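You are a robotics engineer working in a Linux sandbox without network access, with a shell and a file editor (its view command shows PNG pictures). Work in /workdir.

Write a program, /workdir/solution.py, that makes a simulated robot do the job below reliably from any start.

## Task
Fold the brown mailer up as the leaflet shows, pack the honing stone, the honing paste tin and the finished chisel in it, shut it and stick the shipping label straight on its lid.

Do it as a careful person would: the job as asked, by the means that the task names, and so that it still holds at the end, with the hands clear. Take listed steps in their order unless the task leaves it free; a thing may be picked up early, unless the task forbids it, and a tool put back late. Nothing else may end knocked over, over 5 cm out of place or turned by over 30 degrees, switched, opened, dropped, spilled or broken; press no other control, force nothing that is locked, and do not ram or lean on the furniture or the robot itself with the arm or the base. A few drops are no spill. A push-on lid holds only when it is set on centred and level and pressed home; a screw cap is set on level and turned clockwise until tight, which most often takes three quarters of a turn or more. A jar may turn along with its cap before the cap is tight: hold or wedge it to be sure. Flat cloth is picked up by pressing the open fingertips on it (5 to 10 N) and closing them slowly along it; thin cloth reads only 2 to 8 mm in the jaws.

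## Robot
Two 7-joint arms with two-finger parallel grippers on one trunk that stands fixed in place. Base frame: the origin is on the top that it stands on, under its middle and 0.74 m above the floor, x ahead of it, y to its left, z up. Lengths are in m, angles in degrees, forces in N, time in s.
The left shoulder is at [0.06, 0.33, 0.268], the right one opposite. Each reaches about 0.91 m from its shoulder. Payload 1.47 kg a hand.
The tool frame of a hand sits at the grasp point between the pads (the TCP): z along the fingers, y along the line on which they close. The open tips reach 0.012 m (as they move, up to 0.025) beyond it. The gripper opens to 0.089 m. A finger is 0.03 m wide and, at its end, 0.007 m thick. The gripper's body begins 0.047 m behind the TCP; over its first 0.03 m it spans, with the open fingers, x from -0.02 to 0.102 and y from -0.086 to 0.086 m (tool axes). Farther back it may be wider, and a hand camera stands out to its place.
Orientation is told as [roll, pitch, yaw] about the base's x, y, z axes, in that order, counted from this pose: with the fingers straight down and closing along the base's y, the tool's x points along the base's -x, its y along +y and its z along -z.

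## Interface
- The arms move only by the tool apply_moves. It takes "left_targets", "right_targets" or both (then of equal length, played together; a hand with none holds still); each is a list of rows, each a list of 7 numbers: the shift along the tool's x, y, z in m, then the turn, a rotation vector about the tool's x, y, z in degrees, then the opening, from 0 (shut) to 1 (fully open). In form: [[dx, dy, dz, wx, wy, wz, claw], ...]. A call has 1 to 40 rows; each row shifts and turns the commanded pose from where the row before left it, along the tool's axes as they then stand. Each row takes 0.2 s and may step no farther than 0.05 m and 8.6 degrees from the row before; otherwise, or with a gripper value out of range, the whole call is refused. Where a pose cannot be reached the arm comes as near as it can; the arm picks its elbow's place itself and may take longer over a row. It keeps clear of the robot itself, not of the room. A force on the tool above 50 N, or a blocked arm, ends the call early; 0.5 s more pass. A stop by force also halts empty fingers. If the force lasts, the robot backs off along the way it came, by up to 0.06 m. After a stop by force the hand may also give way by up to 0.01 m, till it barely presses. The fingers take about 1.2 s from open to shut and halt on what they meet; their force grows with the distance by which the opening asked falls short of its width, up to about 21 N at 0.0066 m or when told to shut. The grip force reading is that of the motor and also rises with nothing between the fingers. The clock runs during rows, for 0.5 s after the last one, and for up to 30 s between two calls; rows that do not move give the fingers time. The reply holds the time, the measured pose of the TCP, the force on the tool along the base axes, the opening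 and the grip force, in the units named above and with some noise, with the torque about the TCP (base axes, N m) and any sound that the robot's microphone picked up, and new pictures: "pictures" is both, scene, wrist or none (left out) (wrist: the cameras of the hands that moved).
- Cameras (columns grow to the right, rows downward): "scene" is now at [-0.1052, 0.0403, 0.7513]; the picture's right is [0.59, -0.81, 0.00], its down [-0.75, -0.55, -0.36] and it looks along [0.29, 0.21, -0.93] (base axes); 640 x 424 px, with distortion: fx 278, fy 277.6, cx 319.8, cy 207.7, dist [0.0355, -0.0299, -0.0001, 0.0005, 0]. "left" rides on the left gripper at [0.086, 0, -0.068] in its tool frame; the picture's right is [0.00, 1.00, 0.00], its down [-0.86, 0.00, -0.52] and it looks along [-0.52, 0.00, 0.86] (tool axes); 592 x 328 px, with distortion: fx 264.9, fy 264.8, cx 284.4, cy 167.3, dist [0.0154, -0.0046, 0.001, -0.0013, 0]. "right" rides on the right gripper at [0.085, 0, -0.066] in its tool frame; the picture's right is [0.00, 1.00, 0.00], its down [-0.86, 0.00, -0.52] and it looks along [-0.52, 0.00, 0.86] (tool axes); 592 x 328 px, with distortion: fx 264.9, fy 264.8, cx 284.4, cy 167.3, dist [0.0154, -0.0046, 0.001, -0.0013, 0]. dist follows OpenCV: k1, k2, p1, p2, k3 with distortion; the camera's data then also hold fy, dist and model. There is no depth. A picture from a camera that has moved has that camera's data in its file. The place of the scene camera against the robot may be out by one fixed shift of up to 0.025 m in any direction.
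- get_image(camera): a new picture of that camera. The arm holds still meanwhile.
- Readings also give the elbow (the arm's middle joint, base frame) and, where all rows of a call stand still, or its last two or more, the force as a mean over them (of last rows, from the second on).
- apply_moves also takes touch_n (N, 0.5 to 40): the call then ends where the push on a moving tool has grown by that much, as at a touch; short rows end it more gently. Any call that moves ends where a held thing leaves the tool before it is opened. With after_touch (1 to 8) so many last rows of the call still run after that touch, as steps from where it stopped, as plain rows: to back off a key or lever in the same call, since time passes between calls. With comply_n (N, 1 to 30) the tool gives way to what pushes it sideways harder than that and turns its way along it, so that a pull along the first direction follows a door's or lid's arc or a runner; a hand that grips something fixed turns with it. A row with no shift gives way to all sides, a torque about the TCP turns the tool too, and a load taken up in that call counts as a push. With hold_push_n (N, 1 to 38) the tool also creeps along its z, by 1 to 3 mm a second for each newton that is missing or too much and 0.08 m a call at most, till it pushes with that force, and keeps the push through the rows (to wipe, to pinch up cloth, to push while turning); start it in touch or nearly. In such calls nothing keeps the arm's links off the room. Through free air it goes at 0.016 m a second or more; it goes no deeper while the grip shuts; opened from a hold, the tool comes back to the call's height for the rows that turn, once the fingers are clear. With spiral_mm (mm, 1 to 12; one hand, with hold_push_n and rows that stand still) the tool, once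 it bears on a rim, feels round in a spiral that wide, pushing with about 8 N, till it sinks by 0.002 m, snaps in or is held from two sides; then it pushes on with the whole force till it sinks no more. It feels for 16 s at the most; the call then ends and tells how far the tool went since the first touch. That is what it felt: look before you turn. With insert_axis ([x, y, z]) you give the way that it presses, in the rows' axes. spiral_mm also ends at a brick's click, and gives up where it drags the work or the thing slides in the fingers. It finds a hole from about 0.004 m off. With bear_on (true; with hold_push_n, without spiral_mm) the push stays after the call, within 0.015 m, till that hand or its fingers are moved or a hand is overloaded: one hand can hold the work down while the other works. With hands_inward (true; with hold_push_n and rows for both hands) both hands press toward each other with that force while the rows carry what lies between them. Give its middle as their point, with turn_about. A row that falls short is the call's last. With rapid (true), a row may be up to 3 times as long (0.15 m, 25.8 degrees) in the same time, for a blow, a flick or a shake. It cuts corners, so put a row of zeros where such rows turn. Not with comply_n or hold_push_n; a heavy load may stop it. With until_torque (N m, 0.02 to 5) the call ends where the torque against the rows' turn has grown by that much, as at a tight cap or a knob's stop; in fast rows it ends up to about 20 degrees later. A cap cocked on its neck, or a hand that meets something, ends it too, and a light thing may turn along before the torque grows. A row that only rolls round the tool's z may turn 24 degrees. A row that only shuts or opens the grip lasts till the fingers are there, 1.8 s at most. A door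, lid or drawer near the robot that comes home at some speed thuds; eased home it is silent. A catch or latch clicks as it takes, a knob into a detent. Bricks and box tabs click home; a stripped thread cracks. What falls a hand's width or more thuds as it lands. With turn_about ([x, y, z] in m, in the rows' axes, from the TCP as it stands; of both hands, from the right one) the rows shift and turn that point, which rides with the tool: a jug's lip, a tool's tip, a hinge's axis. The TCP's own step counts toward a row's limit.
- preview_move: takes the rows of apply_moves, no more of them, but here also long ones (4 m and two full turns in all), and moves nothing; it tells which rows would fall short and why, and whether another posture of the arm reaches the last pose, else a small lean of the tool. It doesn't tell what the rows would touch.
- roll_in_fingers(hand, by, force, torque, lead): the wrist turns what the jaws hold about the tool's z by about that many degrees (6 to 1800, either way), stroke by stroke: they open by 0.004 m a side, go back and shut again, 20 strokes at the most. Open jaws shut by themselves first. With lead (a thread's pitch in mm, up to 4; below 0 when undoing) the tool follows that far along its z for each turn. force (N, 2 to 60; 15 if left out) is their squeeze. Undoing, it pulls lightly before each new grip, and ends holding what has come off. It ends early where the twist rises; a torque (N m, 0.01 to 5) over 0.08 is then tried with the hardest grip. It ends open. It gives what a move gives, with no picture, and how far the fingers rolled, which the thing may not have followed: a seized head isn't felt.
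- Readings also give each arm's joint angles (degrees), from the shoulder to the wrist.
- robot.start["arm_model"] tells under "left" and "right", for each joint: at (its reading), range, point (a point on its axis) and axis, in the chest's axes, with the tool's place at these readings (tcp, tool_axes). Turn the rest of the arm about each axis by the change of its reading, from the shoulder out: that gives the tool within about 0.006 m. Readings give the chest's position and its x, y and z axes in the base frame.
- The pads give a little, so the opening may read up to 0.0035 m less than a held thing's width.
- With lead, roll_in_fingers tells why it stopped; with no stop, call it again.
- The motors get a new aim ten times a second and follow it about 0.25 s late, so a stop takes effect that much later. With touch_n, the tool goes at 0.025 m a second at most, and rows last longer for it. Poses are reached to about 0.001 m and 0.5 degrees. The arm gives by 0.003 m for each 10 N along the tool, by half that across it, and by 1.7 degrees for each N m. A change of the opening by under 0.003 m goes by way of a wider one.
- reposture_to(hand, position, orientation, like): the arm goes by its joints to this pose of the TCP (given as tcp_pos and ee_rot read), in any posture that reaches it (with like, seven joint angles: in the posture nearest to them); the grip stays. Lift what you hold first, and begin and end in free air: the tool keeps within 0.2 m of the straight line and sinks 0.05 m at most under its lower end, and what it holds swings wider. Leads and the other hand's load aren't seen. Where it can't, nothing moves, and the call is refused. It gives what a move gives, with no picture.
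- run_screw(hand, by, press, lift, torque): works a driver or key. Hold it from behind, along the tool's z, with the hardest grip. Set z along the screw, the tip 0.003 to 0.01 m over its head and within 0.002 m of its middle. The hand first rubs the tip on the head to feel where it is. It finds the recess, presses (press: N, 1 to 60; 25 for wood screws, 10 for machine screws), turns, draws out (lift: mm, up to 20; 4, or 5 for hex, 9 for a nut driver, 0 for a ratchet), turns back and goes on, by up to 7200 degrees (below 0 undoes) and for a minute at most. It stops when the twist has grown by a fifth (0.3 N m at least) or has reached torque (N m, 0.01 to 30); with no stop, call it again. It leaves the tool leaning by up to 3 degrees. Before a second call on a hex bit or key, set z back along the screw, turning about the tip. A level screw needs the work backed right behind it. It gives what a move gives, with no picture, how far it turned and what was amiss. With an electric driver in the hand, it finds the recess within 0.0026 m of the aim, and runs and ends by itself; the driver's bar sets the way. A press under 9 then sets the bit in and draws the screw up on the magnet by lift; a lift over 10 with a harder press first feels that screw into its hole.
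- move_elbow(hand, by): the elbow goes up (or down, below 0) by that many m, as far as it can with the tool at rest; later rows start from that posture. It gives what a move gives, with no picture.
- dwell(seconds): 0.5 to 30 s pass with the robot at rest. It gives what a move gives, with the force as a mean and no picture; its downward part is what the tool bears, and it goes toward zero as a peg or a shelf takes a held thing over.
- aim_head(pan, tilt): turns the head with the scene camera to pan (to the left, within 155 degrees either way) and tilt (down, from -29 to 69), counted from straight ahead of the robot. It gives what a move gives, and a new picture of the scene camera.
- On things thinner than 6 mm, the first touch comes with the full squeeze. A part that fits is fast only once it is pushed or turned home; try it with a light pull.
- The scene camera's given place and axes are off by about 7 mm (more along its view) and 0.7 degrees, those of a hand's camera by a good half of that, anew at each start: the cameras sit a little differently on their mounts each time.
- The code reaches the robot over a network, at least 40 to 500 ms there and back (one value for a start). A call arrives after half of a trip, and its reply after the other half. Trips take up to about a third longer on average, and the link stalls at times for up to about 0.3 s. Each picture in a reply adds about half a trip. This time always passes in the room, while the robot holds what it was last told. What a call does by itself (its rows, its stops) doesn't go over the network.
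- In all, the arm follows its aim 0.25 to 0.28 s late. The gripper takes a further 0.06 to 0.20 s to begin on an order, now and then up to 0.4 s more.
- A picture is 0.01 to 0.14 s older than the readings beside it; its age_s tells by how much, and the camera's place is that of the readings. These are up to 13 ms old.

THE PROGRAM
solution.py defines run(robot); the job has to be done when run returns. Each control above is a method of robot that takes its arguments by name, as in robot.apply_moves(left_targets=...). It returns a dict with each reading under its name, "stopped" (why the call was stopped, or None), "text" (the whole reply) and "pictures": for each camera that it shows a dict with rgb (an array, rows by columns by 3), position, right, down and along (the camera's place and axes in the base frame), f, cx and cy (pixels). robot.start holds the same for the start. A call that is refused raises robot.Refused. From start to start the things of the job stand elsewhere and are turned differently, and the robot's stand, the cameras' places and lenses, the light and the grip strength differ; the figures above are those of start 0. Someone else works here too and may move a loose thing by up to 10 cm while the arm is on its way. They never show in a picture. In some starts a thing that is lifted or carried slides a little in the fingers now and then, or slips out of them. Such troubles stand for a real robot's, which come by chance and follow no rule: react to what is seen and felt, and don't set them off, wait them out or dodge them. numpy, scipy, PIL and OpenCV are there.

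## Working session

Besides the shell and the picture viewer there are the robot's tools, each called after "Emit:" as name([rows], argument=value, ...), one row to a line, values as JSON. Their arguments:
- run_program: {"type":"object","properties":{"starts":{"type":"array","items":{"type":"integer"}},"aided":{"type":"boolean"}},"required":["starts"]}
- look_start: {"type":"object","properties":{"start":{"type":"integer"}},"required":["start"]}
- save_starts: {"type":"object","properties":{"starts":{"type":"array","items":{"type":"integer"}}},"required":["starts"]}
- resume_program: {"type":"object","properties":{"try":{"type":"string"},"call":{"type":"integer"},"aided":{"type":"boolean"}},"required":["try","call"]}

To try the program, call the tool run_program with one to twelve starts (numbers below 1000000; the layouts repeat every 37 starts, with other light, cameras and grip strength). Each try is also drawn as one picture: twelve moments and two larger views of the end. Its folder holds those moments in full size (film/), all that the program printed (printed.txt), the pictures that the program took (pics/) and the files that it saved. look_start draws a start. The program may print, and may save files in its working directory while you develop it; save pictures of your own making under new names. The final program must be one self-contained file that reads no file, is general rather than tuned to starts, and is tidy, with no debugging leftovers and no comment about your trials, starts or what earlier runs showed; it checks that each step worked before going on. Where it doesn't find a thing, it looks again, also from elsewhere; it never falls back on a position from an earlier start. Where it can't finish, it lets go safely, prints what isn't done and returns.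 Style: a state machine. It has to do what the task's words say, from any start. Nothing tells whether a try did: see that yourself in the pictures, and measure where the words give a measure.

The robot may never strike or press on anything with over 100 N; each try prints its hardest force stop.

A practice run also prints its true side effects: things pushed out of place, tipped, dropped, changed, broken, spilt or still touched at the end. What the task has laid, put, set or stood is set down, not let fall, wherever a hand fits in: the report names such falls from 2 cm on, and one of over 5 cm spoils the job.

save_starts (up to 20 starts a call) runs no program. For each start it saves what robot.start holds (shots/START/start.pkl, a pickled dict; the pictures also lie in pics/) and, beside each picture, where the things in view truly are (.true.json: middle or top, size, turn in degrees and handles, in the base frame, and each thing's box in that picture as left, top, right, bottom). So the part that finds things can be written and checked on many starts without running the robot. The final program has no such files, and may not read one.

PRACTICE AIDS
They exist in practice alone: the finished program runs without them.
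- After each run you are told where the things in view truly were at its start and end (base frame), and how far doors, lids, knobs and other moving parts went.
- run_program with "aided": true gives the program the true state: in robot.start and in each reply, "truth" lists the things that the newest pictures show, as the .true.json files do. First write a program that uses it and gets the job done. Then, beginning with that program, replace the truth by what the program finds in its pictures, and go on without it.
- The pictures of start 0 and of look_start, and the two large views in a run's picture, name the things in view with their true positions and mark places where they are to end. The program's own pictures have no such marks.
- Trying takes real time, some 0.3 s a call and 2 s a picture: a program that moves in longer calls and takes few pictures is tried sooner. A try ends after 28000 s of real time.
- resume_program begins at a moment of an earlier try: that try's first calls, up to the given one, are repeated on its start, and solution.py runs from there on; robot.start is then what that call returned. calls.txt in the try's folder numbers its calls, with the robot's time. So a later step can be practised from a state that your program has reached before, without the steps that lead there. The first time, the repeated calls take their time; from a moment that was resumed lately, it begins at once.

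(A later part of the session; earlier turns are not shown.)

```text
truly, at the start (base frame, m): brown mailer middle [0.287, 0.176, 0.002], turned 71.0 degrees; honing stone middle [0.407, -0.16, 0.009], turned -162.0 degrees; brown mailer inside top [0.283, 0.177, 0.003], turned 71.0 degrees; honing paste tin middle [0.166, -0.189, 0.009], turned 15.0 degrees; finished chisel middle [0.121, -0.09, 0.01], turned -174.0 degrees; brown mailer right inner wall middle [0.356, 0.373, 0.002], turned to 0.0 degrees (shut 90.0, open 0.0); brown mailer right wall top middle [0.345, 0.341, 0.002], turned to 0.0 degrees (shut 90.0, open 0.0); brown mailer right outer wall middle [0.333, 0.308, 0.002], turned to 0.0 degrees (shut 90.0, open 0.0); brown mailer right front ear middle [0.417, 0.27, 0.002], turned to -0.0 degrees (shut 90.0, open 0.0); brown mailer right back ear middle [0.244, 0.331, 0.002], turned to 0.0 degrees (shut 90.0, open 0.0); brown mailer left front ear middle [0.329, 0.021, 0.002], turned to -0.0 degrees (shut 90.0, open 0.0); brown mailer left wall top middle [0.229, 0.011, 0.002], turned to 0.0 degrees (shut 90.0, open 0.0); brown mailer left outer wall middle [0.24, 0.044, 0.002], turned to 0.0 degrees (shut 90.0, open 0.0); brown mailer left inner wall middle [0.217, -0.021, 0.002], turned to 0.0 degrees (shut 90.0, open 0.0); brown mailer front wall middle [0.374, 0.145, 0.002], turned to 0.0 degrees (shut 90.0, open 0.0); brown mailer right lid wing middle [0.152, 0.351, 0.002], turned to 0.0 degrees (shut 90.0, open 0.0)
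truly, at the end (base frame, m): shipping label middle [0.39, 0.189, 0.064], turned 91.0 degrees; brown mailer left wall top middle [0.395, 0.057, 0.065], turned to 82.0 degrees (shut 90.0, open 0.0); brown mailer right wall top middle [0.393, 0.268, 0.065], turned to 85.1 degrees (shut 90.0, open 0.0); brown mailer right lid wing middle [0.389, 0.26, 0.039], turned to 89.1 degrees (shut 90.0, open 0.0); brown mailer left lid wing middle [0.391, 0.065, 0.039], turned to 89.1 degrees (shut 90.0, open 0.0); brown mailer right outer wall middle [0.393, 0.271, 0.033], turned to 89.6 degrees (shut 90.0, open 0.0); brown mailer left outer wall middle [0.395, 0.054, 0.033], turned to 89.6 degrees (shut 90.0, open 0.0); brown mailer left inner wall middle [0.395, 0.061, 0.034], turned to 97.3 degrees (shut 90.0, open 0.0); brown mailer right inner wall middle [0.393, 0.264, 0.034], turned to 94.2 degrees (shut 90.0, open 0.0); brown mailer lid middle [0.39, 0.162, 0.062], turned to 95.1 degrees (shut 90.0, open 0.0); brown mailer front wall middle [0.456, 0.163, 0.033], turned to 89.0 degrees (shut 90.0, open 0.0); brown mailer tuck flap middle [0.451, 0.163, 0.032], turned to 84.1 degrees (shut 90.0, open 0.0); brown mailer back wall middle [0.331, 0.162, 0.033], turned to 87.1 degrees (shut 90.0, open 0.0)
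truly, parts that move: brown mailer right inner wall turns from 90 (shut) to 0 (open) degrees: 0 at the start, 0 to 108.3 on the way, 94.2 at the end; brown mailer right wall top turns from 90 (shut) to 0 (open) degrees: 0 at the start, 0 to 97.9 on the way, 85.1 at the end; brown mailer right outer wall turns from 90 (shut) to 0 (open) degrees: 0 at the start, 0 to 90.4 on the way, 89.6 at the end; brown mailer right front ear turns from 90 (shut) to 0 (open) degrees: -0 at the start, -70.6 to 167.1 on the way, 89.5 at the end; brown mailer right back ear turns from 90 (shut) to 0 (open) degrees: 0 at the start, -0.9 to 167 on the way, 89.8 at the end; brown mailer left front ear turns from 90 (shut) to 0 (open) degrees: -0 at the start, -70.6 to 167.8 on the way, 89.5 at the end; brown mailer left wall top turns from 90 (shut) to 0 (open) degrees: 0 at the start, -0.6 to 91.9 on the way, 82 at the end; brown mailer left outer wall turns from 90 (shut) to 0 (open) degrees: 0 at the start, -0.1 to 90.5 on the way, 89.6 at the end
calls 557 cpu 247

start 6: the program ran to its end; ended at 928 s after 576 calls; force stops 0; side effects: none; picture: runs/070_start6/film.png
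truly, at the start (base frame, m): brown mailer middle [0.213, -0.167, 0.002], turned 85.0 degrees; honing stone middle [0.105, -0.613, 0.009], turned 50.0 degrees; brown mailer inside top [0.209, -0.166, 0.003], turned 85.0 degrees; honing paste tin middle [0.304, -0.721, 0.009], turned 176.0 degrees; finished chisel middle [0.177, -0.487, 0.01], turned 21.0 degrees; shipping label middle [0.213, 0.191, 0.075], turned 92.0 degrees; brown mailer right front ear middle [0.317, -0.043, 0.002], turned to -0.0 degrees (shut 90.0, open 0.0); brown mailer front wall middle [0.305, -0.175, 0.002], turned to 0.0 degrees (shut 90.0, open 0.0); brown mailer right outer wall middle [0.226, -0.027, 0.002], turned to 0.0 degrees (shut 90.0, open 0.0); brown mailer right wall top middle [0.229, 0.007, 0.002], turned to 0.0 degrees (shut 90.0, open 0.0); brown mailer right inner wall middle [0.233, 0.042, 0.002], turned to 0.0 degrees (shut 90.0, open 0.0); maple dowel middle [0.137, -1.022, 0.033], turned 90.0 degrees; brown mailer left front ear middle [0.292, -0.307, 0.002], turned to -0.0 degrees (shut 90.0, open 0.0); maple dowel middle [0.137, -1.064, 0.033], turned 90.0 degrees
truly, at the end (base frame, m): brown mailer middle [0.311, -0.166, 0.002], turned 89.0 degrees; honing stone middle [0.267, -0.21, 0.012], turned 89.0 degrees; brown mailer inside top [0.307, -0.166, 0.003], turned 89.0 degrees; honing paste tin middle [0.282, -0.132, 0.012], turned 174.0 degrees; finished chisel middle [0.177, -0.486, 0.01], turned 21.0 degrees; shipping label middle [0.213, 0.191, 0.075], turned 92.0 degrees; brown mailer right lid wing middle [0.239, -0.066, 0.129], turned to 84.9 degrees (shut 90.0, open 0.0); brown mailer left lid wing middle [0.234, -0.264, 0.129], turned to 84.1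 degrees (shut 90.0, open 0.0); brown mailer right wall top middle [0.313, -0.061, 0.065], turned to 82.0 degrees (shut 90.0, open 0.0); brown mailer left wall top middle [0.309, -0.271, 0.065], turned to 84.3 degrees (shut 90.0, open 0.0); brown mailer tuck flap middle [0.2, -0.164, 0.197], turned to 48.9 degrees (shut 90.0, open 0.0); brown mailer right outer wall middle [0.313, -0.058, 0.033], turned to 89.6 degrees (shut 90.0, open 0.0); brown mailer right inner wall middle [0.313, -0.065, 0.034], turned to 97.3 degrees (shut 90.0, open 0.0); brown mailer left outer wall middle [0.309, -0.275, 0.033], turned to 89.6 degrees (shut 90.0, open 0.0); brown mailer left inner wall middle [0.309, -0.268, 0.034], turned to 95.0 degrees (shut 90.0, open 0.0); brown mailer right back ear middle [0.276, -0.06, 0.034], turned to 89.5 degrees (shut 90.0, open 0.0)
truly, parts that move: brown mailer right front ear turns from 90 (shut) to 0 (open) degrees: -0 at the start, -64.8 to 164.5 on the way, 89.5 at the end; brown mailer front wall turns from 90 (shut) to 0 (open) degrees: 0 at the start, 0 to 160.7 on the way, 88.5 at the end; brown mailer right outer wall turns from 90 (shut) to 0 (open) degrees: 0 at the start, 0 to 90.5 on the way, 89.6 at the end; brown mailer right wall top turns from 90 (shut) to 0 (open) degrees: 0 at the start, -0.8 to 92.7 on the way, 82 at the end; brown mailer right inner wall turns from 90 (shut) to 0 (open) degrees: 0 at the start, 0 to 109.5 on the way, 97.3 at the end; brown mailer left front ear turns from 90 (shut) to 0 (open) degrees: -0 at the start, -64.8 to 165.6 on the way, 89.5 at the end; brown mailer left inner wall turns from 90 (shut) to 0 (open) degrees: 0 at the start, 0 to 108.8 on the way, 95 at the end; brown mailer left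 wall top turns from 90 (shut) to 0 (open) degrees: 0 at the start, 0 to 95.6 on the way, 84.3 at the end
calls 576 cpu 291 trouble: the right arm refused a move: it found no way there; nothing  | trouble: the right arm refused a move: it found no way there; nothing  | trouble: the right arm refused a move: it found no way there; nothing  | trouble: the right arm refused a move: it found no way there; nothing  | gave up at the step: pack finished chisel | not done: packing the finished chisel | not done: shutting the l

start 11: the program did not end by itself; ended at 47 s after 24 calls; force stops 0; side effects: none; picture: runs/070_start11/film.png
truly, at the start (base frame, m): brown mailer middle [0.216, 0.133, 0.002], turned 91.0 degrees; honing stone middle [0.268, -0.192, 0.009], turned 72.0 degrees; brown mailer inside top [0.212, 0.133, 0.003], turned 91.0 degrees; honing paste tin middle [0.23, -0.328, 0.009], turned -178.0 degrees; finished chisel middle [0.059, -0.226, 0.01], turned 180.0 degrees; shipping label middle [0.014, 0.495, 0.075], turned 119.0 degrees; brown mailer front wall middle [0.308, 0.135, 0.002], turned to 0.0 degrees (shut 90.0, open 0.0); brown mailer right front ear middle [0.304, 0.267, 0.002], turned to -0.0 degrees (shut 90.0, open 0.0); brown mailer left front ear middle [0.31, 0.002, 0.002], turned to -0.0 degrees (shut 90.0, open 0.0); brown mailer left inner wall middle [0.22, -0.076, 0.002], turned to 0.0 degrees (shut 90.0, open 0.0); brown mailer left wall top middle [0.219, -0.042, 0.002], turned to 0.0 degrees (shut 90.0, open 0.0); brown mailer left outer wall middle [0.219, -0.007, 0.002], turned to 0.0 degrees (shut 90.0, open 0.0); brown mailer right outer wall middle [0.212, 0.273, 0.002], turned to 0.0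 degrees (shut 90.0, open 0.0); brown mailer right wall top middle [0.212, 0.307, 0.002], turned to 0.0 degrees (shut 90.0, open 0.0); brown mailer right inner wall middle [0.211, 0.342, 0.002], turned to 0.0 degrees (shut 90.0, open 0.0); brown mailer left back ear middle [0.127, -0.002, 0.002], turned to 0.0 degrees (shut 90.0, open 0.0)
truly, at the end (base frame, m): brown mailer middle [0.216, 0.133, 0.002], turned 91.0 degrees; honing stone middle [0.268, -0.192, 0.009], turned 72.0 degrees; brown mailer inside top [0.212, 0.133, 0.003], turned 91.0 degrees; honing paste tin middle [0.23, -0.328, 0.009], turned -178.0 degrees; finished chisel middle [0.059, -0.226, 0.01], turned 180.0 degrees; shipping label middle [0.014, 0.495, 0.075], turned 119.0 degrees; maple dowel middle [0.137, -0.622, 0.033], turned 90.0 degrees; maple dowel middle [0.137, -0.664, 0.033], turned 90.0 degrees; maple dowel middle [0.137, -0.706, 0.033], turned 90.0 degrees; dowel rack middle [0.137, -0.685, 0.011], turned 90.0 degrees; maple dowel middle [0.137, -0.748, 0.033], turned 90.0 degrees; brown mailer right inner wall middle [0.211, 0.342, 0.002], turned to 0.0 degrees (shut 90.0, open 0.0); brown mailer right wall top middle [0.212, 0.307, 0.002], turned to 0.0 degrees (shut 90.0, open 0.0); brown mailer right front ear middle [0.304, 0.267, 0.002], turned to -0.0 degrees (shut 90.0, open 0.0); brown mailer right outer wall middle [0.212, 0.273, 0.002], turned to 0.0 degrees (shut 90.0, open 0.0)
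truly, parts that move: brown mailer front wall turns from 90 (shut) to 0 (open) degrees: 0 at the start, 0 to 0 on the way, 0 at the end; brown mailer right front ear turns from 90 (shut) to 0 (open) degrees: -0 at the start, -0 to -0 on the way, -0 at the end; brown mailer left front ear turns from 90 (shut) to 0 (open) degrees: -0 at the start, -0 to -0 on the way, -0 at the end; brown mailer left inner wall turns from 90 (shut) to 0 (open) degrees: 0 at the start, 0 to 0 on the way, 0 at the end; brown mailer left wall top turns from 90 (shut) to 0 (open) degrees: 0 at the start, 0 to 0 on the way, 0 at the end; brown mailer left outer wall turns from 90 (shut) to 0 (open) degrees: 0 at the start, 0 to 0 on the way, 0 at the end; brown mailer right outer wall turns from 90 (shut) to 0 (open) degrees: 0 at the start, 0 to 0 on the way, 0 at the end; brown mailer right wall top turns from 90 (shut) to 0 (open) degrees: 0 at the start, 0 to 0 on the way, 0 at the end

start 13: the program did not end by itself; ended at 53 s after 25 calls; force stops 0; side effects: none; picture: runs/070_start13/film.png
truly, at the start (base frame, m): brown mailer middle [0.254, -0.261, 0.002], turned 53.0 degrees; honing stone middle [0.215, -0.671, 0.009], turned -165.0 degrees; brown mailer inside top [0.251, -0.258, 0.003], turned 53.0 degrees; honing paste tin middle [0.344, -0.461, 0.009], turned -6.0 degrees; finished chisel middle [0.208, -0.536, 0.01], turned 102.0 degrees; shipping label middle [0.182, 0.086, 0.075], turned 77.0 degrees; brown mailer right inner wall middle [0.379, -0.093, 0.002], turned to 0.0 degrees (shut 90.0, open 0.0); brown mailer right wall top middle [0.359, -0.121, 0.002], turned to 0.0 degrees (shut 90.0, open 0.0); brown mailer right outer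 wall middle [0.338, -0.148, 0.002], turned to 0.0 degrees (shut 90.0, open 0.0); brown mailer right front ear middle [0.407, -0.209, 0.002], turned to -0.0 degrees (shut 90.0, open 0.0); brown mailer right back ear middle [0.26, -0.1, 0.002], turned to 0.0 degrees (shut 90.0, open 0.0); brown mailer right lid wing middle [0.178, -0.053, 0.002], turned to 0.0 degrees (shut 90.0, open 0.0)
truly, at the end (base frame, m): brown mailer middle [0.254, -0.261, 0.002], turned 53.0 degrees; honing stone middle [0.215, -0.671, 0.009], turned -165.0 degrees; brown mailer inside top [0.251, -0.258, 0.003], turned 53.0 degrees; honing paste tin middle [0.344, -0.461, 0.009], turned -6.0 degrees; finished chisel middle [0.208, -0.536, 0.01], turned 102.0 degrees; shipping label middle [0.182, 0.086, 0.075], turned 77.0 degrees; brown mailer left front ear middle [0.248, -0.421, 0.002], turned to -0.0 degrees (shut 90.0, open 0.0); brown mailer front wall middle [0.328, -0.316, 0.002], turned to 0.0 degrees (shut 90.0, open 0.0); brown mailer left wall top middle [0.149, -0.4, 0.002], turned to 0.0 degrees (shut 90.0, open 0.0); brown mailer left outer wall middle [0.17, -0.373, 0.002], turned to 0.0 degrees (shut 90.0, open 0.0); brown mailer left inner wall middle [0.128, -0.428, 0.002], turned to 0.0 degrees (shut 90.0, open 0.0)
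truly, parts that move: brown mailer right inner wall turns from 90 (shut) to 0 (open) degrees: 0 at the start, 0 to 0 on the way, 0 at the end; brown mailer right wall top turns from 90 (shut) to 0 (open) degrees: 0 at the start, 0 to 0 on the way, 0 at the end; brown mailer right outer wall turns from 90 (shut) to 0 (open) degrees: 0 at the start, 0 to 0 on the way, 0 at the end; brown mailer right front ear turns from 90 (shut) to 0 (open) degrees: -0 at the start, -0 to -0 on the way, -0 at the end; brown mailer right back ear turns from 90 (shut) to 0 (open) degrees: 0 at the start, 0 to 0 on the way, 0 at the end; brown mailer right lid wing turns from 90 (shut) to 0 (open) degrees: 0 at the start, 0 to 0 on the way, 0 at the end; brown mailer left front ear turns from 90 (shut) to 0 (open) degrees: -0 at the start, -0 to -0 on the way, -0 at the end; brown mailer front wall turns from 90 (shut) to 0 (open) degrees: 0 at the start, 0 to 0 on the way, 0 at the end

start 17: the program ran to its end; ended at 541 s after 302 calls; force stops 0; side effects: none; picture: runs/070_start17/film.png
truly, at the start (base frame, m): brown mailer middle [0.175, 0.077, 0.002], turned 90.0 degrees; honing stone middle [0.254, -0.266, 0.009], turned -151.0 degrees; brown mailer inside top [0.171, 0.077, 0.003], turned 90.0 degrees; honing paste tin middle [0.24, -0.409, 0.009], turned -148.0 degrees; finished chisel middle [0.207, -0.193, 0.01], turned -176.0 degrees; shipping label middle [0.253, 0.489, 0.075], turned 66.0 degrees; brown mailer front wall middle [0.267, 0.077, 0.002], turned to 0.0 degrees (shut 90.0, open 0.0); brown mailer right front ear middle [0.266, 0.209, 0.002], turned to -0.0 degrees (shut 90.0, open 0.0); brown mailer left front ear middle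 [0.266, -0.056, 0.002], turned to -0.0 degrees (shut 90.0, open 0.0); brown mailer right outer wall middle [0.175, 0.217, 0.002], turned to 0.0 degrees (shut 90.0, open 0.0); brown mailer left inner wall middle [0.175, -0.133, 0.002], turned to 0.0 degrees (shut 90.0, open 0.0); brown mailer left wall top middle [0.175, -0.098, 0.002], turned to 0.0 degrees (shut 90.0, open 0.0); brown mailer right wall top middle [0.175, 0.251, 0.002], turned to 0.0 degrees (shut 90.0, open 0.0); brown mailer left outer wall middle [0.175, -0.063, 0.002], turned to 0.0 degrees (shut 90.0, open 0.0); brown mailer right inner wall middle [0.175, 0.286, 0.002], turned to 0.0 degrees (shut 90.0, open 0.0); brown mailer back wall middle [0.081, 0.077, 0.002], turned to -0.0 degrees (shut 90.0, open 0.0)
truly, at the end (base frame, m): brown mailer middle [0.343, 0.119, 0.027], turned 88.0 degrees; honing stone middle [0.254, -0.266, 0.009], turned -151.0 degrees; brown mailer inside top [0.338, 0.119, 0.026], turned 88.0 degrees; honing paste tin middle [0.24, -0.409, 0.009], turned -148.0 degrees; finished chisel middle [0.334, -0.377, 0.01], turned 90.0 degrees; shipping label middle [0.253, 0.489, 0.075], turned 66.0 degrees; brown mailer left front ear middle [0.418, -0.012, 0.075], turned to -33.5 degrees (shut 90.0, open 0.0); brown mailer right front ear middle [0.426, 0.244, 0.076], turned to -31.1 degrees (shut 90.0, open 0.0); brown mailer front wall middle [0.408, 0.116, 0.081], turned to 49.1 degrees (shut 90.0, open 0.0); brown mailer left outer wall middle [0.338, -0.021, 0.027], turned to 0.3 degrees (shut 90.0, open 0.0); brown mailer left wall top middle [0.336, -0.056, 0.027], turned to -0.0 degrees (shut 90.0, open 0.0); brown mailer right wall top middle [0.349, 0.293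, 0.027], turned to -0.4 degrees (shut 90.0, open 0.0); brown mailer right outer wall middle [0.348, 0.259, 0.027], turned to 0.0 degrees (shut 90.0, open 0.0); brown mailer left inner wall middle [0.335, -0.09, 0.027], turned to -0.0 degrees (shut 90.0, open 0.0); brown mailer right inner wall middle [0.35, 0.328, 0.027], turned to 0.3 degrees (shut 90.0, open 0.0); brown mailer left back ear middle [0.252, -0.011, 0.002], turned to 0.1 degrees (shut 90.0, open 0.0)
truly, parts that move: brown mailer front wall turns from 90 (shut) to 0 (open) degrees: 0 at the start, 0 to 161.2 on the way, 49.1 at the end; brown mailer right front ear turns from 90 (shut) to 0 (open) degrees: -0 at the start, -65.9 to -0 on the way, -31.1 at the end; brown mailer left front ear turns from 90 (shut) to 0 (open) degrees: -0 at the start, -65.9 to -0 on the way, -33.5 at the end; brown mailer right outer wall turns from 90 (shut) to 0 (open) degrees: 0 at the start, -0.5 to 0.2 on the way, 0 at the end; brown mailer left inner wall turns from 90 (shut) to 0 (open) degrees: 0 at the start, 0 to 0 on the way, -0 at the end; brown mailer left wall top turns from 90 (shut) to 0 (open) degrees: 0 at the start, 0 to 0 on the way, -0 at the end; brown mailer right wall top turns from 90 (shut) to 0 (open) degrees: 0 at the start, -0.6 to 0.7 on the way, -0.4 at the end; brown mailer left outer wall turns from 90 (shut) to 0 (open) degrees: 0 at the start, -0.1 to 0.5 on the way, 0.3 at the end
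calls 302 cpu 215 trouble: the mailer has moved under the holding hand | trouble: the mailer has moved under the holding hand | trouble: the front wall was not caught | trouble: a finger landed on the front wall | gave up at the step: start_back_wall | not done: folding the mailer up | not done: packing the honing stone | not done: packing the honing paste tin | not done: packing the finished chisel | not done: shu

start 20: the program ran to its end; ended at 1101 s after 617 calls; force stops 1, the hardest at 50 N; side effects: none; picture: runs/070_start20/film.png
truly, at the start (base frame, m): brown mailer middle [0.268, -0.003, 0.002], turned 86.0 degrees; honing stone middle [0.172, -0.372, 0.009], turned -8.0 degrees; brown mailer inside top [0.264, -0.003, 0.003], turned 86.0 degrees; honing paste tin middle [0.327, -0.415, 0.009], turned 118.0 degrees; finished chisel middle [0.038, -0.178, 0.01], turned 62.0 degrees; shipping label middle [0.268, 0.491, 0.075], turned 130.0 degrees; maple dowel middle [0.187, -0.722, 0.033], turned 90.0 degrees; maple dowel middle [0.187, -0.764, 0.033], turned 90.0 degrees; maple dowel middle [0.187, -0.806, 0.033], turned 90.0 degrees; dowel rack middle [0.187, -0.785, 0.011], turned 90.0 degrees; maple dowel middle [0.187, -0.848, 0.033], turned 90.0 degrees; brown mailer front wall middle [0.361, -0.01, 0.002], turned to 0.0 degrees (shut 90.0, open 0.0); brown mailer right front ear middle [0.37, 0.122, 0.002], turned to -0.0 degrees (shut 90.0, open 0.0); brown mailer right outer wall middle [0.279, 0.136, 0.002], turned to 0.0 degrees (shut 90.0, open 0.0); brown mailer left front ear middle [0.35, -0.142, 0.002], turned to -0.0 degrees (shut 90.0, open 0.0); brown mailer right wall top middle [0.281, 0.171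, 0.002], turned to 0.0 degrees (shut 90.0, open 0.0)
truly, at the end (base frame, m): shipping label middle [0.364, 0.184, 0.064], turned 91.0 degrees; brown mailer left wall top middle [0.368, 0.054, 0.065], turned to 84.2 degrees (shut 90.0, open 0.0); brown mailer right wall top middle [0.368, 0.265, 0.065], turned to 83.5 degrees (shut 90.0, open 0.0); brown mailer left lid wing middle [0.365, 0.062, 0.039], turned to 89.1 degrees (shut 90.0, open 0.0); brown mailer right lid wing middle [0.365, 0.257, 0.039], turned to 89.1 degrees (shut 90.0, open 0.0); brown mailer left outer wall middle [0.368, 0.051, 0.033], turned to 89.6 degrees (shut 90.0, open 0.0); brown mailer right outer wall middle [0.368, 0.268, 0.033], turned to 89.6 degrees (shut 90.0, open 0.0); brown mailer left inner wall middle [0.368, 0.058, 0.034], turned to 95.1 degrees (shut 90.0, open 0.0); brown mailer right inner wall middle [0.368, 0.261, 0.034], turned to 95.8 degrees (shut 90.0, open 0.0); brown mailer lid middle [0.365, 0.16, 0.062], turned to 93.6 degrees (shut 90.0, open 0.0); brown mailer front wall middle [0.429, 0.16, 0.033], turned to 90.8 degrees (shut 90.0, open 0.0); brown mailer tuck flap middle [0.426, 0.16, 0.032], turned to 85.8 degrees (shut 90.0, open 0.0); brown mailer back wall middle [0.306, 0.16, 0.033], turned to 88.6 degrees (shut 90.0, open 0.0); label feeder middle [0.243, 0.47, 0.038], turned 130.0 degrees
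truly, parts that move: brown mailer front wall turns from 90 (shut) to 0 (open) degrees: 0 at the start, 0 to 161.6 on the way, 90.8 at the end; brown mailer right front ear turns from 90 (shut) to 0 (open) degrees: -0 at the start, -69.6 to 165.9 on the way, 89.6 at the end; brown mailer right outer wall turns from 90 (shut) to 0 (open) degrees: 0 at the start, 0 to 90.4 on the way, 89.6 at the end; brown mailer left front ear turns from 90 (shut) to 0 (open) degrees: -0 at the start, -69.6 to 165.2 on the way, 89.6 at the end; brown mailer right wall top turns from 90 (shut) to 0 (open) degrees: 0 at the start, 0 to 93.1 on the way, 83.5 at the end; brown mailer right inner wall turns from 90 (shut) to 0 (open) degrees: 0 at the start, 0 to 105.7 on the way, 95.8 at the end; brown mailer left outer wall turns from 90 (shut) to 0 (open) degrees: 0 at the start, -0.6 to 90.5 on the way, 89.6 at the end; brown mailer left wall top turns from 90 (shut) to 0 (open) degrees: 0 at the start, -0.6 to 92.1 on the way, 84.2 at the end
calls 617 cpu 293 trouble: a move ended early: stopped in row 3 (left hand): the force o

start 28: the program did not end by itself; ended at 49 s after 24 calls; force stops 0; side effects: none; picture: runs/070_start28/film.png
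truly, at the start (base frame, m): brown mailer middle [0.231, 0.133, 0.002], turned 77.0 degrees; honing stone middle [0.227, -0.298, 0.009], turned 166.0 degrees; brown mailer inside top [0.227, 0.134, 0.003], turned 77.0 degrees; honing paste tin middle [0.231, -0.175, 0.009], turned 32.0 degrees; finished chisel middle [0.117, -0.179, 0.01], turned -128.0 degrees; shipping label middle [0.285, 0.556, 0.075], turned 102.0 degrees; brown mailer right front ear middle [0.35, 0.241, 0.002], turned to -0.0 degrees (shut 90.0, open 0.0); brown mailer right inner wall middle [0.278, 0.337, 0.002], turned to 0.0 degrees (shut 90.0, open 0.0); brown mailer left front ear middle [0.29, -0.017, 0.002], turned to -0.0 degrees (shut 90.0, open 0.0); brown mailer right wall top middle [0.27, 0.303, 0.002], turned to 0.0 degrees (shut 90.0, open 0.0); brown mailer right outer wall middle [0.262, 0.269, 0.002], turned to 0.0 degrees (shut 90.0, open 0.0); brown mailer left wall top middle [0.191, -0.038, 0.002], turned to 0.0 degrees (shut 90.0, open 0.0); brown mailer left outer wall middle [0.199, -0.004, 0.002], turned to 0.0 degrees (shut 90.0, open 0.0); brown mailer left inner wall middle [0.183, -0.071, 0.002], turned to 0.0 degrees (shut 90.0, open 0.0); brown mailer front wall middle [0.321, 0.112, 0.002], turned to 0.0 degrees (shut 90.0, open 0.0); label feeder middle [0.253, 0.55, 0.038], turned 102.0 degrees
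truly, at the end (base frame, m): brown mailer middle [0.231, 0.133, 0.002], turned 77.0 degrees; honing stone middle [0.227, -0.298, 0.009], turned 166.0 degrees; brown mailer inside top [0.227, 0.134, 0.003], turned 77.0 degrees; honing paste tin middle [0.231, -0.175, 0.009], turned 32.0 degrees; finished chisel middle [0.117, -0.179, 0.01], turned -128.0 degrees; shipping label middle [0.285, 0.556, 0.075], turned 102.0 degrees; maple dowel middle [0.137, -0.622, 0.033], turned 90.0 degrees; maple dowel middle [0.137, -0.664, 0.033], turned 90.0 degrees; brown mailer right inner wall middle [0.278, 0.337, 0.002], turned to 0.0 degrees (shut 90.0, open 0.0); maple dowel middle [0.137, -0.706, 0.033], turned 90.0 degrees; dowel rack middle [0.137, -0.685, 0.011], turned 90.0 degrees; maple dowel middle [0.137, -0.748, 0.033], turned 90.0 degrees; brown mailer right wall top middle [0.27, 0.303, 0.002], turned to 0.0 degrees (shut 90.0, open 0.0); brown mailer right outer wall middle [0.262, 0.269, 0.002], turned to 0.0 degrees (shut 90.0, open 0.0); brown mailer right front ear middle [0.35, 0.241, 0.002], turned to -0.0 degrees (shut 90.0, open 0.0)
truly, parts that move: brown mailer right front ear turns from 90 (shut) to 0 (open) degrees: -0 at the start, -0 to -0 on the way, -0 at the end; brown mailer right inner wall turns from 90 (shut) to 0 (open) degrees: 0 at the start, 0 to 0 on the way, 0 at the end; brown mailer left front ear turns from 90 (shut) to 0 (open) degrees: -0 at the start, -0 to -0 on the way, -0 at the end; brown mailer right wall top turns from 90 (shut) to 0 (open) degrees: 0 at the start, 0 to 0 on the way, 0 at the end; brown mailer right outer wall turns from 90 (shut) to 0 (open) degrees: 0 at the start, 0 to 0 on the way, 0 at the end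; brown mailer left wall top turns from 90 (shut) to 0 (open) degrees: 0 at the start, 0 to 0 on the way, 0 at the end; brown mailer left outer wall turns from 90 (shut) to 0 (open) degrees: 0 at the start, 0 to 0 on the way, 0 at the end; brown mailer left inner wall turns from 90 (shut) to 0 (open) degrees: 0 at the start, 0 to 0 on the way, 0 at the end

start 32: the program did not end by itself; ended at 66 s after 30 calls; force stops 0; side effects: none; picture: runs/070_start32/film.png
truly, at the start (base frame, m): brown mailer middle [0.201, -0.188, 0.002], turned 80.0 degrees; honing stone middle [0.267, -0.618, 0.009], turned -14.0 degrees; brown mailer inside top [0.197, -0.188, 0.003], turned 80.0 degrees; honing paste tin middle [0.163, -0.519, 0.009], turned 65.0 degrees; finished chisel middle [0.086, -0.628, 0.01], turned 91.0 degrees; shipping label middle [0.109, 0.138, 0.075], turned 94.0 degrees; brown mailer right front ear middle [0.315, -0.074, 0.002], turned to -0.0 degrees (shut 90.0, open 0.0); brown mailer right wall top middle [0.232, -0.016, 0.002], turned to 0.0 degrees (shut 90.0, open 0.0); brown mailer right inner wall middle [0.238, 0.018, 0.002], turned to 0.0 degrees (shut 90.0, open 0.0); brown mailer right outer wall middle [0.226, -0.051, 0.002], turned to 0.0 degrees (shut 90.0, open 0.0); brown mailer front wall middle [0.293, -0.205, 0.002], turned to 0.0 degrees (shut 90.0, open 0.0); maple dowel middle [0.137, -1.022, 0.033], turned 90.0 degrees; brown mailer right back ear middle [0.134, -0.042, 0.002], turned to 0.0 degrees (shut 90.0, open 0.0); maple dowel middle [0.137, -1.064, 0.033], turned 90.0 degrees; brown mailer left inner wall middle [0.165, -0.394, 0.002], turned to 0.0 degrees (shut 90.0, open 0.0);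 dowel rack middle [0.137, -1.085, 0.011], turned 90.0 degrees
truly, at the end (base frame, m): brown mailer middle [0.201, -0.188, 0.002], turned 80.0 degrees; honing stone middle [0.267, -0.618, 0.009], turned -14.0 degrees; brown mailer inside top [0.197, -0.188, 0.003], turned 80.0 degrees; honing paste tin middle [0.163, -0.519, 0.009], turned 65.0 degrees; finished chisel middle [0.086, -0.628, 0.01], turned 91.0 degrees; shipping label middle [0.109, 0.138, 0.075], turned 94.0 degrees; brown mailer left front ear middle [0.268, -0.335, 0.002], turned to -0.0 degrees (shut 90.0, open 0.0); brown mailer left inner wall middle [0.165, -0.394, 0.002], turned to 0.0 degrees (shut 90.0, open 0.0); brown mailer left wall top middle [0.171, -0.361, 0.002], turned to 0.0 degrees (shut 90.0, open 0.0); brown mailer left outer wall middle [0.177, -0.326, 0.002], turned to 0.0 degrees (shut 90.0, open 0.0)
truly, parts that move: brown mailer right front ear turns from 90 (shut) to 0 (open) degrees: -0 at the start, -0 to -0 on the way, -0 at the end; brown mailer right wall top turns from 90 (shut) to 0 (open) degrees: 0 at the start, 0 to 0 on the way, 0 at the end; brown mailer right inner wall turns from 90 (shut) to 0 (open) degrees: 0 at the start, 0 to 0 on the way, 0 at the end; brown mailer right outer wall turns from 90 (shut) to 0 (open) degrees: 0 at the start, 0 to 0 on the way, 0 at the end; brown mailer front wall turns from 90 (shut) to 0 (open) degrees: 0 at the start, 0 to 0 on the way, 0 at the end; brown mailer right back ear turns from 90 (shut) to 0 (open) degrees: 0 at the start, 0 to 0 on the way, 0 at the end; brown mailer left inner wall turns from 90 (shut) to 0 (open) degrees: 0 at the start, 0 to 0 on the way, 0 at the end; brown mailer left front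 ear turns from 90 (shut) to 0 (open) degrees: -0 at the start, -0 to -0 on the way, -0 at the end

start 34: the program ran to its end; ended at 1278 s after 674 calls; force stops 1, the hardest at 50 N; side effects: none; picture: runs/070_start34/film.png
truly, at the start (base frame, m): brown mailer middle [0.226, 0.204, 0.002], turned 120.0 degrees; honing stone middle [0.162, -0.24, 0.009], turned 73.0 degrees; brown mailer inside top [0.223, 0.202, 0.003], turned 120.0 degrees; honing paste tin middle [0.344, -0.244, 0.009], turned 174.0 degrees; finished chisel middle [0.163, -0.151, 0.01], turned 177.0 degrees; brown mailer right front ear middle [0.24, 0.365, 0.002], turned to -0.0 degrees (shut 90.0, open 0.0); brown mailer left inner wall middle [0.33, 0.023, 0.002], turned to 0.0 degrees (shut 90.0, open 0.0); brown mailer front wall middle [0.307, 0.25, 0.002], turned to 0.0 degrees (shut 90.0, open 0.0); brown mailer left front ear middle [0.372, 0.135, 0.002], turned to -0.0 degrees (shut 90.0, open 0.0); brown mailer left wall top middle [0.313, 0.052, 0.002], turned to 0.0 degrees (shut 90.0, open 0.0); label feeder middle [0.141, 0.534, 0.038], turned 67.0 degrees; brown mailer left outer wall middle [0.296, 0.083, 0.002], turned to 0.0 degrees (shut 90.0, open 0.0); brown mailer right outer wall middle [0.157, 0.326, 0.002], turned to 0.0 degrees (shut 90.0, open 0.0); brown mailer right wall top middle [0.14, 0.356, 0.002], turned to 0.0 degrees (shut 90.0, open 0.0); brown mailer right inner wall middle [0.123, 0.386, 0.002], turned to 0.0 degrees (shut 90.0, open 0.0)
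truly, at the end (base frame, m): shipping label middle [0.363, 0.188, 0.064], turned 92.0 degrees; brown mailer left wall top middle [0.368, 0.057, 0.065], turned to 81.1 degrees (shut 90.0, open 0.0); brown mailer right wall top middle [0.366, 0.268, 0.065], turned to 82.8 degrees (shut 90.0, open 0.0); brown mailer right front ear middle [0.402, 0.268, 0.033], turned to 89.5 degrees (shut 90.0, open 0.0); brown mailer left front ear middle [0.404, 0.058, 0.033], turned to 89.5 degrees (shut 90.0, open 0.0); brown mailer right lid wing middle [0.361, 0.26, 0.039], turned to 89.1 degrees (shut 90.0, open 0.0); brown mailer left lid wing middle [0.363, 0.067, 0.039], turned to 92.8 degrees (shut 90.0, open 0.0); brown mailer left outer wall middle [0.368, 0.054, 0.033], turned to 89.6 degrees (shut 90.0, open 0.0); brown mailer left inner wall middle [0.368, 0.061, 0.035], turned to 98.2 degrees (shut 90.0, open 0.0); brown mailer right outer wall middle [0.366, 0.271, 0.033], turned to 89.6 degrees (shut 90.0, open 0.0); brown mailer right inner wall middle [0.367, 0.264, 0.034], turned to 96.5 degrees (shut 90.0, open 0.0); brown mailer lid middle [0.362, 0.163, 0.062], turned to 95.9 degrees (shut 90.0, open 0.0); brown mailer front wall middle [0.43, 0.163, 0.033], turned to 87.7 degrees (shut 90.0, open 0.0); brown mailer tuck flap middle [0.424, 0.163, 0.032], turned to 83.1 degrees (shut 90.0, open 0.0); brown mailer back wall middle [0.304, 0.162, 0.033], turned to 86.3 degrees (shut 90.0, open 0.0)
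truly, parts that move: brown mailer right front ear turns from 90 (shut) to 0 (open) degrees: -0 at the start, -63 to 163 on the way, 89.5 at the end; brown mailer left inner wall turns from 90 (shut) to 0 (open) degrees: 0 at the start, 0 to 108.8 on the way, 98.2 at the end; brown mailer front wall turns from 90 (shut) to 0 (open) degrees: 0 at the start, 0 to 160.2 on the way, 87.7 at the end; brown mailer left front ear turns from 90 (shut) to 0 (open) degrees: -0 at the start, -63 to 165.7 on the way, 89.5 at the end; brown mailer left wall top turns from 90 (shut) to 0 (open) degrees: 0 at the start, -0.6 to 92.6 on the way, 81.1 at the end; brown mailer left outer wall turns from 90 (shut) to 0 (open) degrees: 0 at the start, -0.6 to 90.5 on the way, 89.6 at the end; brown mailer right outer wall turns from 90 (shut) to 0 (open) degrees: 0 at the start, 0 to 90.4 on the way, 89.6 at the end; brown mailer right wall top turns from 90 (shut) to 0 (open) degrees: 0 at the start, 0 to 99.1 on the way, 82.8 at the end
calls 674 cpu 496 trouble: a move ended early: stopped in row 3 (right hand): the force  | trouble: the mailer is not seen as it should be | trouble: the mailer is not seen as it should be | trouble: a finger landed on the front wall
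```

```bash
cd /workdir; tail -n 3 runs/070_start8/printed.txt runs/070_start8/log.txt runs/070_start8/calls.txt | cut -c1-200; free -m; cat /sys/fs/cgroup/memory.max /sys/fs/cgroup/memory.events 2>/dev/null; for r in runs/070_*; do echo $r $(stat -c %y $r/states/0.pkl | cut -c12-19) $(stat -c %y $r/log.txt | cut -c12-19) $(stat -c %y $r/film.png | cut -c12-19) $(grep ^PLAN $r/log.txt | cut -c1-10); done
```

```text
==> runs/070_start8/printed.txt <==

==> runs/070_start8/log.txt <==
SPOT 7 finished chisel True   [ 0.196 -0.114  0.   ] 175 ('err', array([ -0.,   4., -10.]), 1, 0)
SPOT 7 feeder True   [0.085 0.523 0.075] 20 ('err', array([-0., -0.,  0.]), 1, 0)
TABLE [ 0.364 -0.38   0.8  ] ( 0.2, 0.6,-0.0) 

==> runs/070_start8/calls.txt <==
22 43.7 s get_image
23 46.3 s reposture_to
24 49.1 s reposture_to
               total        used        free      shared  buff/cache   available
Mem:            3987         355        3577          13         279        3632
Swap:              0           0           0
runs/070_start1 02:53:06 02:54:48 00:00:00
runs/070_start11 02:53:30 02:55:43 00:00:00
runs/070_start12 02:53:06 02:54:58 00:00:00
runs/070_start13 02:53:06 02:54:58 00:00:00
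runs/070_start17 02:53:49 03:17:26 00:00:00 PLAN 61.9
runs/070_start2 02:53:54 03:36:06 00:00:00 PLAN 36.8
runs/070_start20 02:53:47 03:39:22 00:00:00 PLAN 55.3
runs/070_start28 02:53:28 02:55:57 00:00:00
runs/070_start32 02:53:06 02:55:39 00:00:00
runs/070_start34 02:53:49 03:44:45 00:00:00 PLAN 53.5
runs/070_start6 02:53:30 03:33:22 00:00:00 PLAN 64.4
runs/070_start8 02:53:30 02:55:52 00:00:00
```

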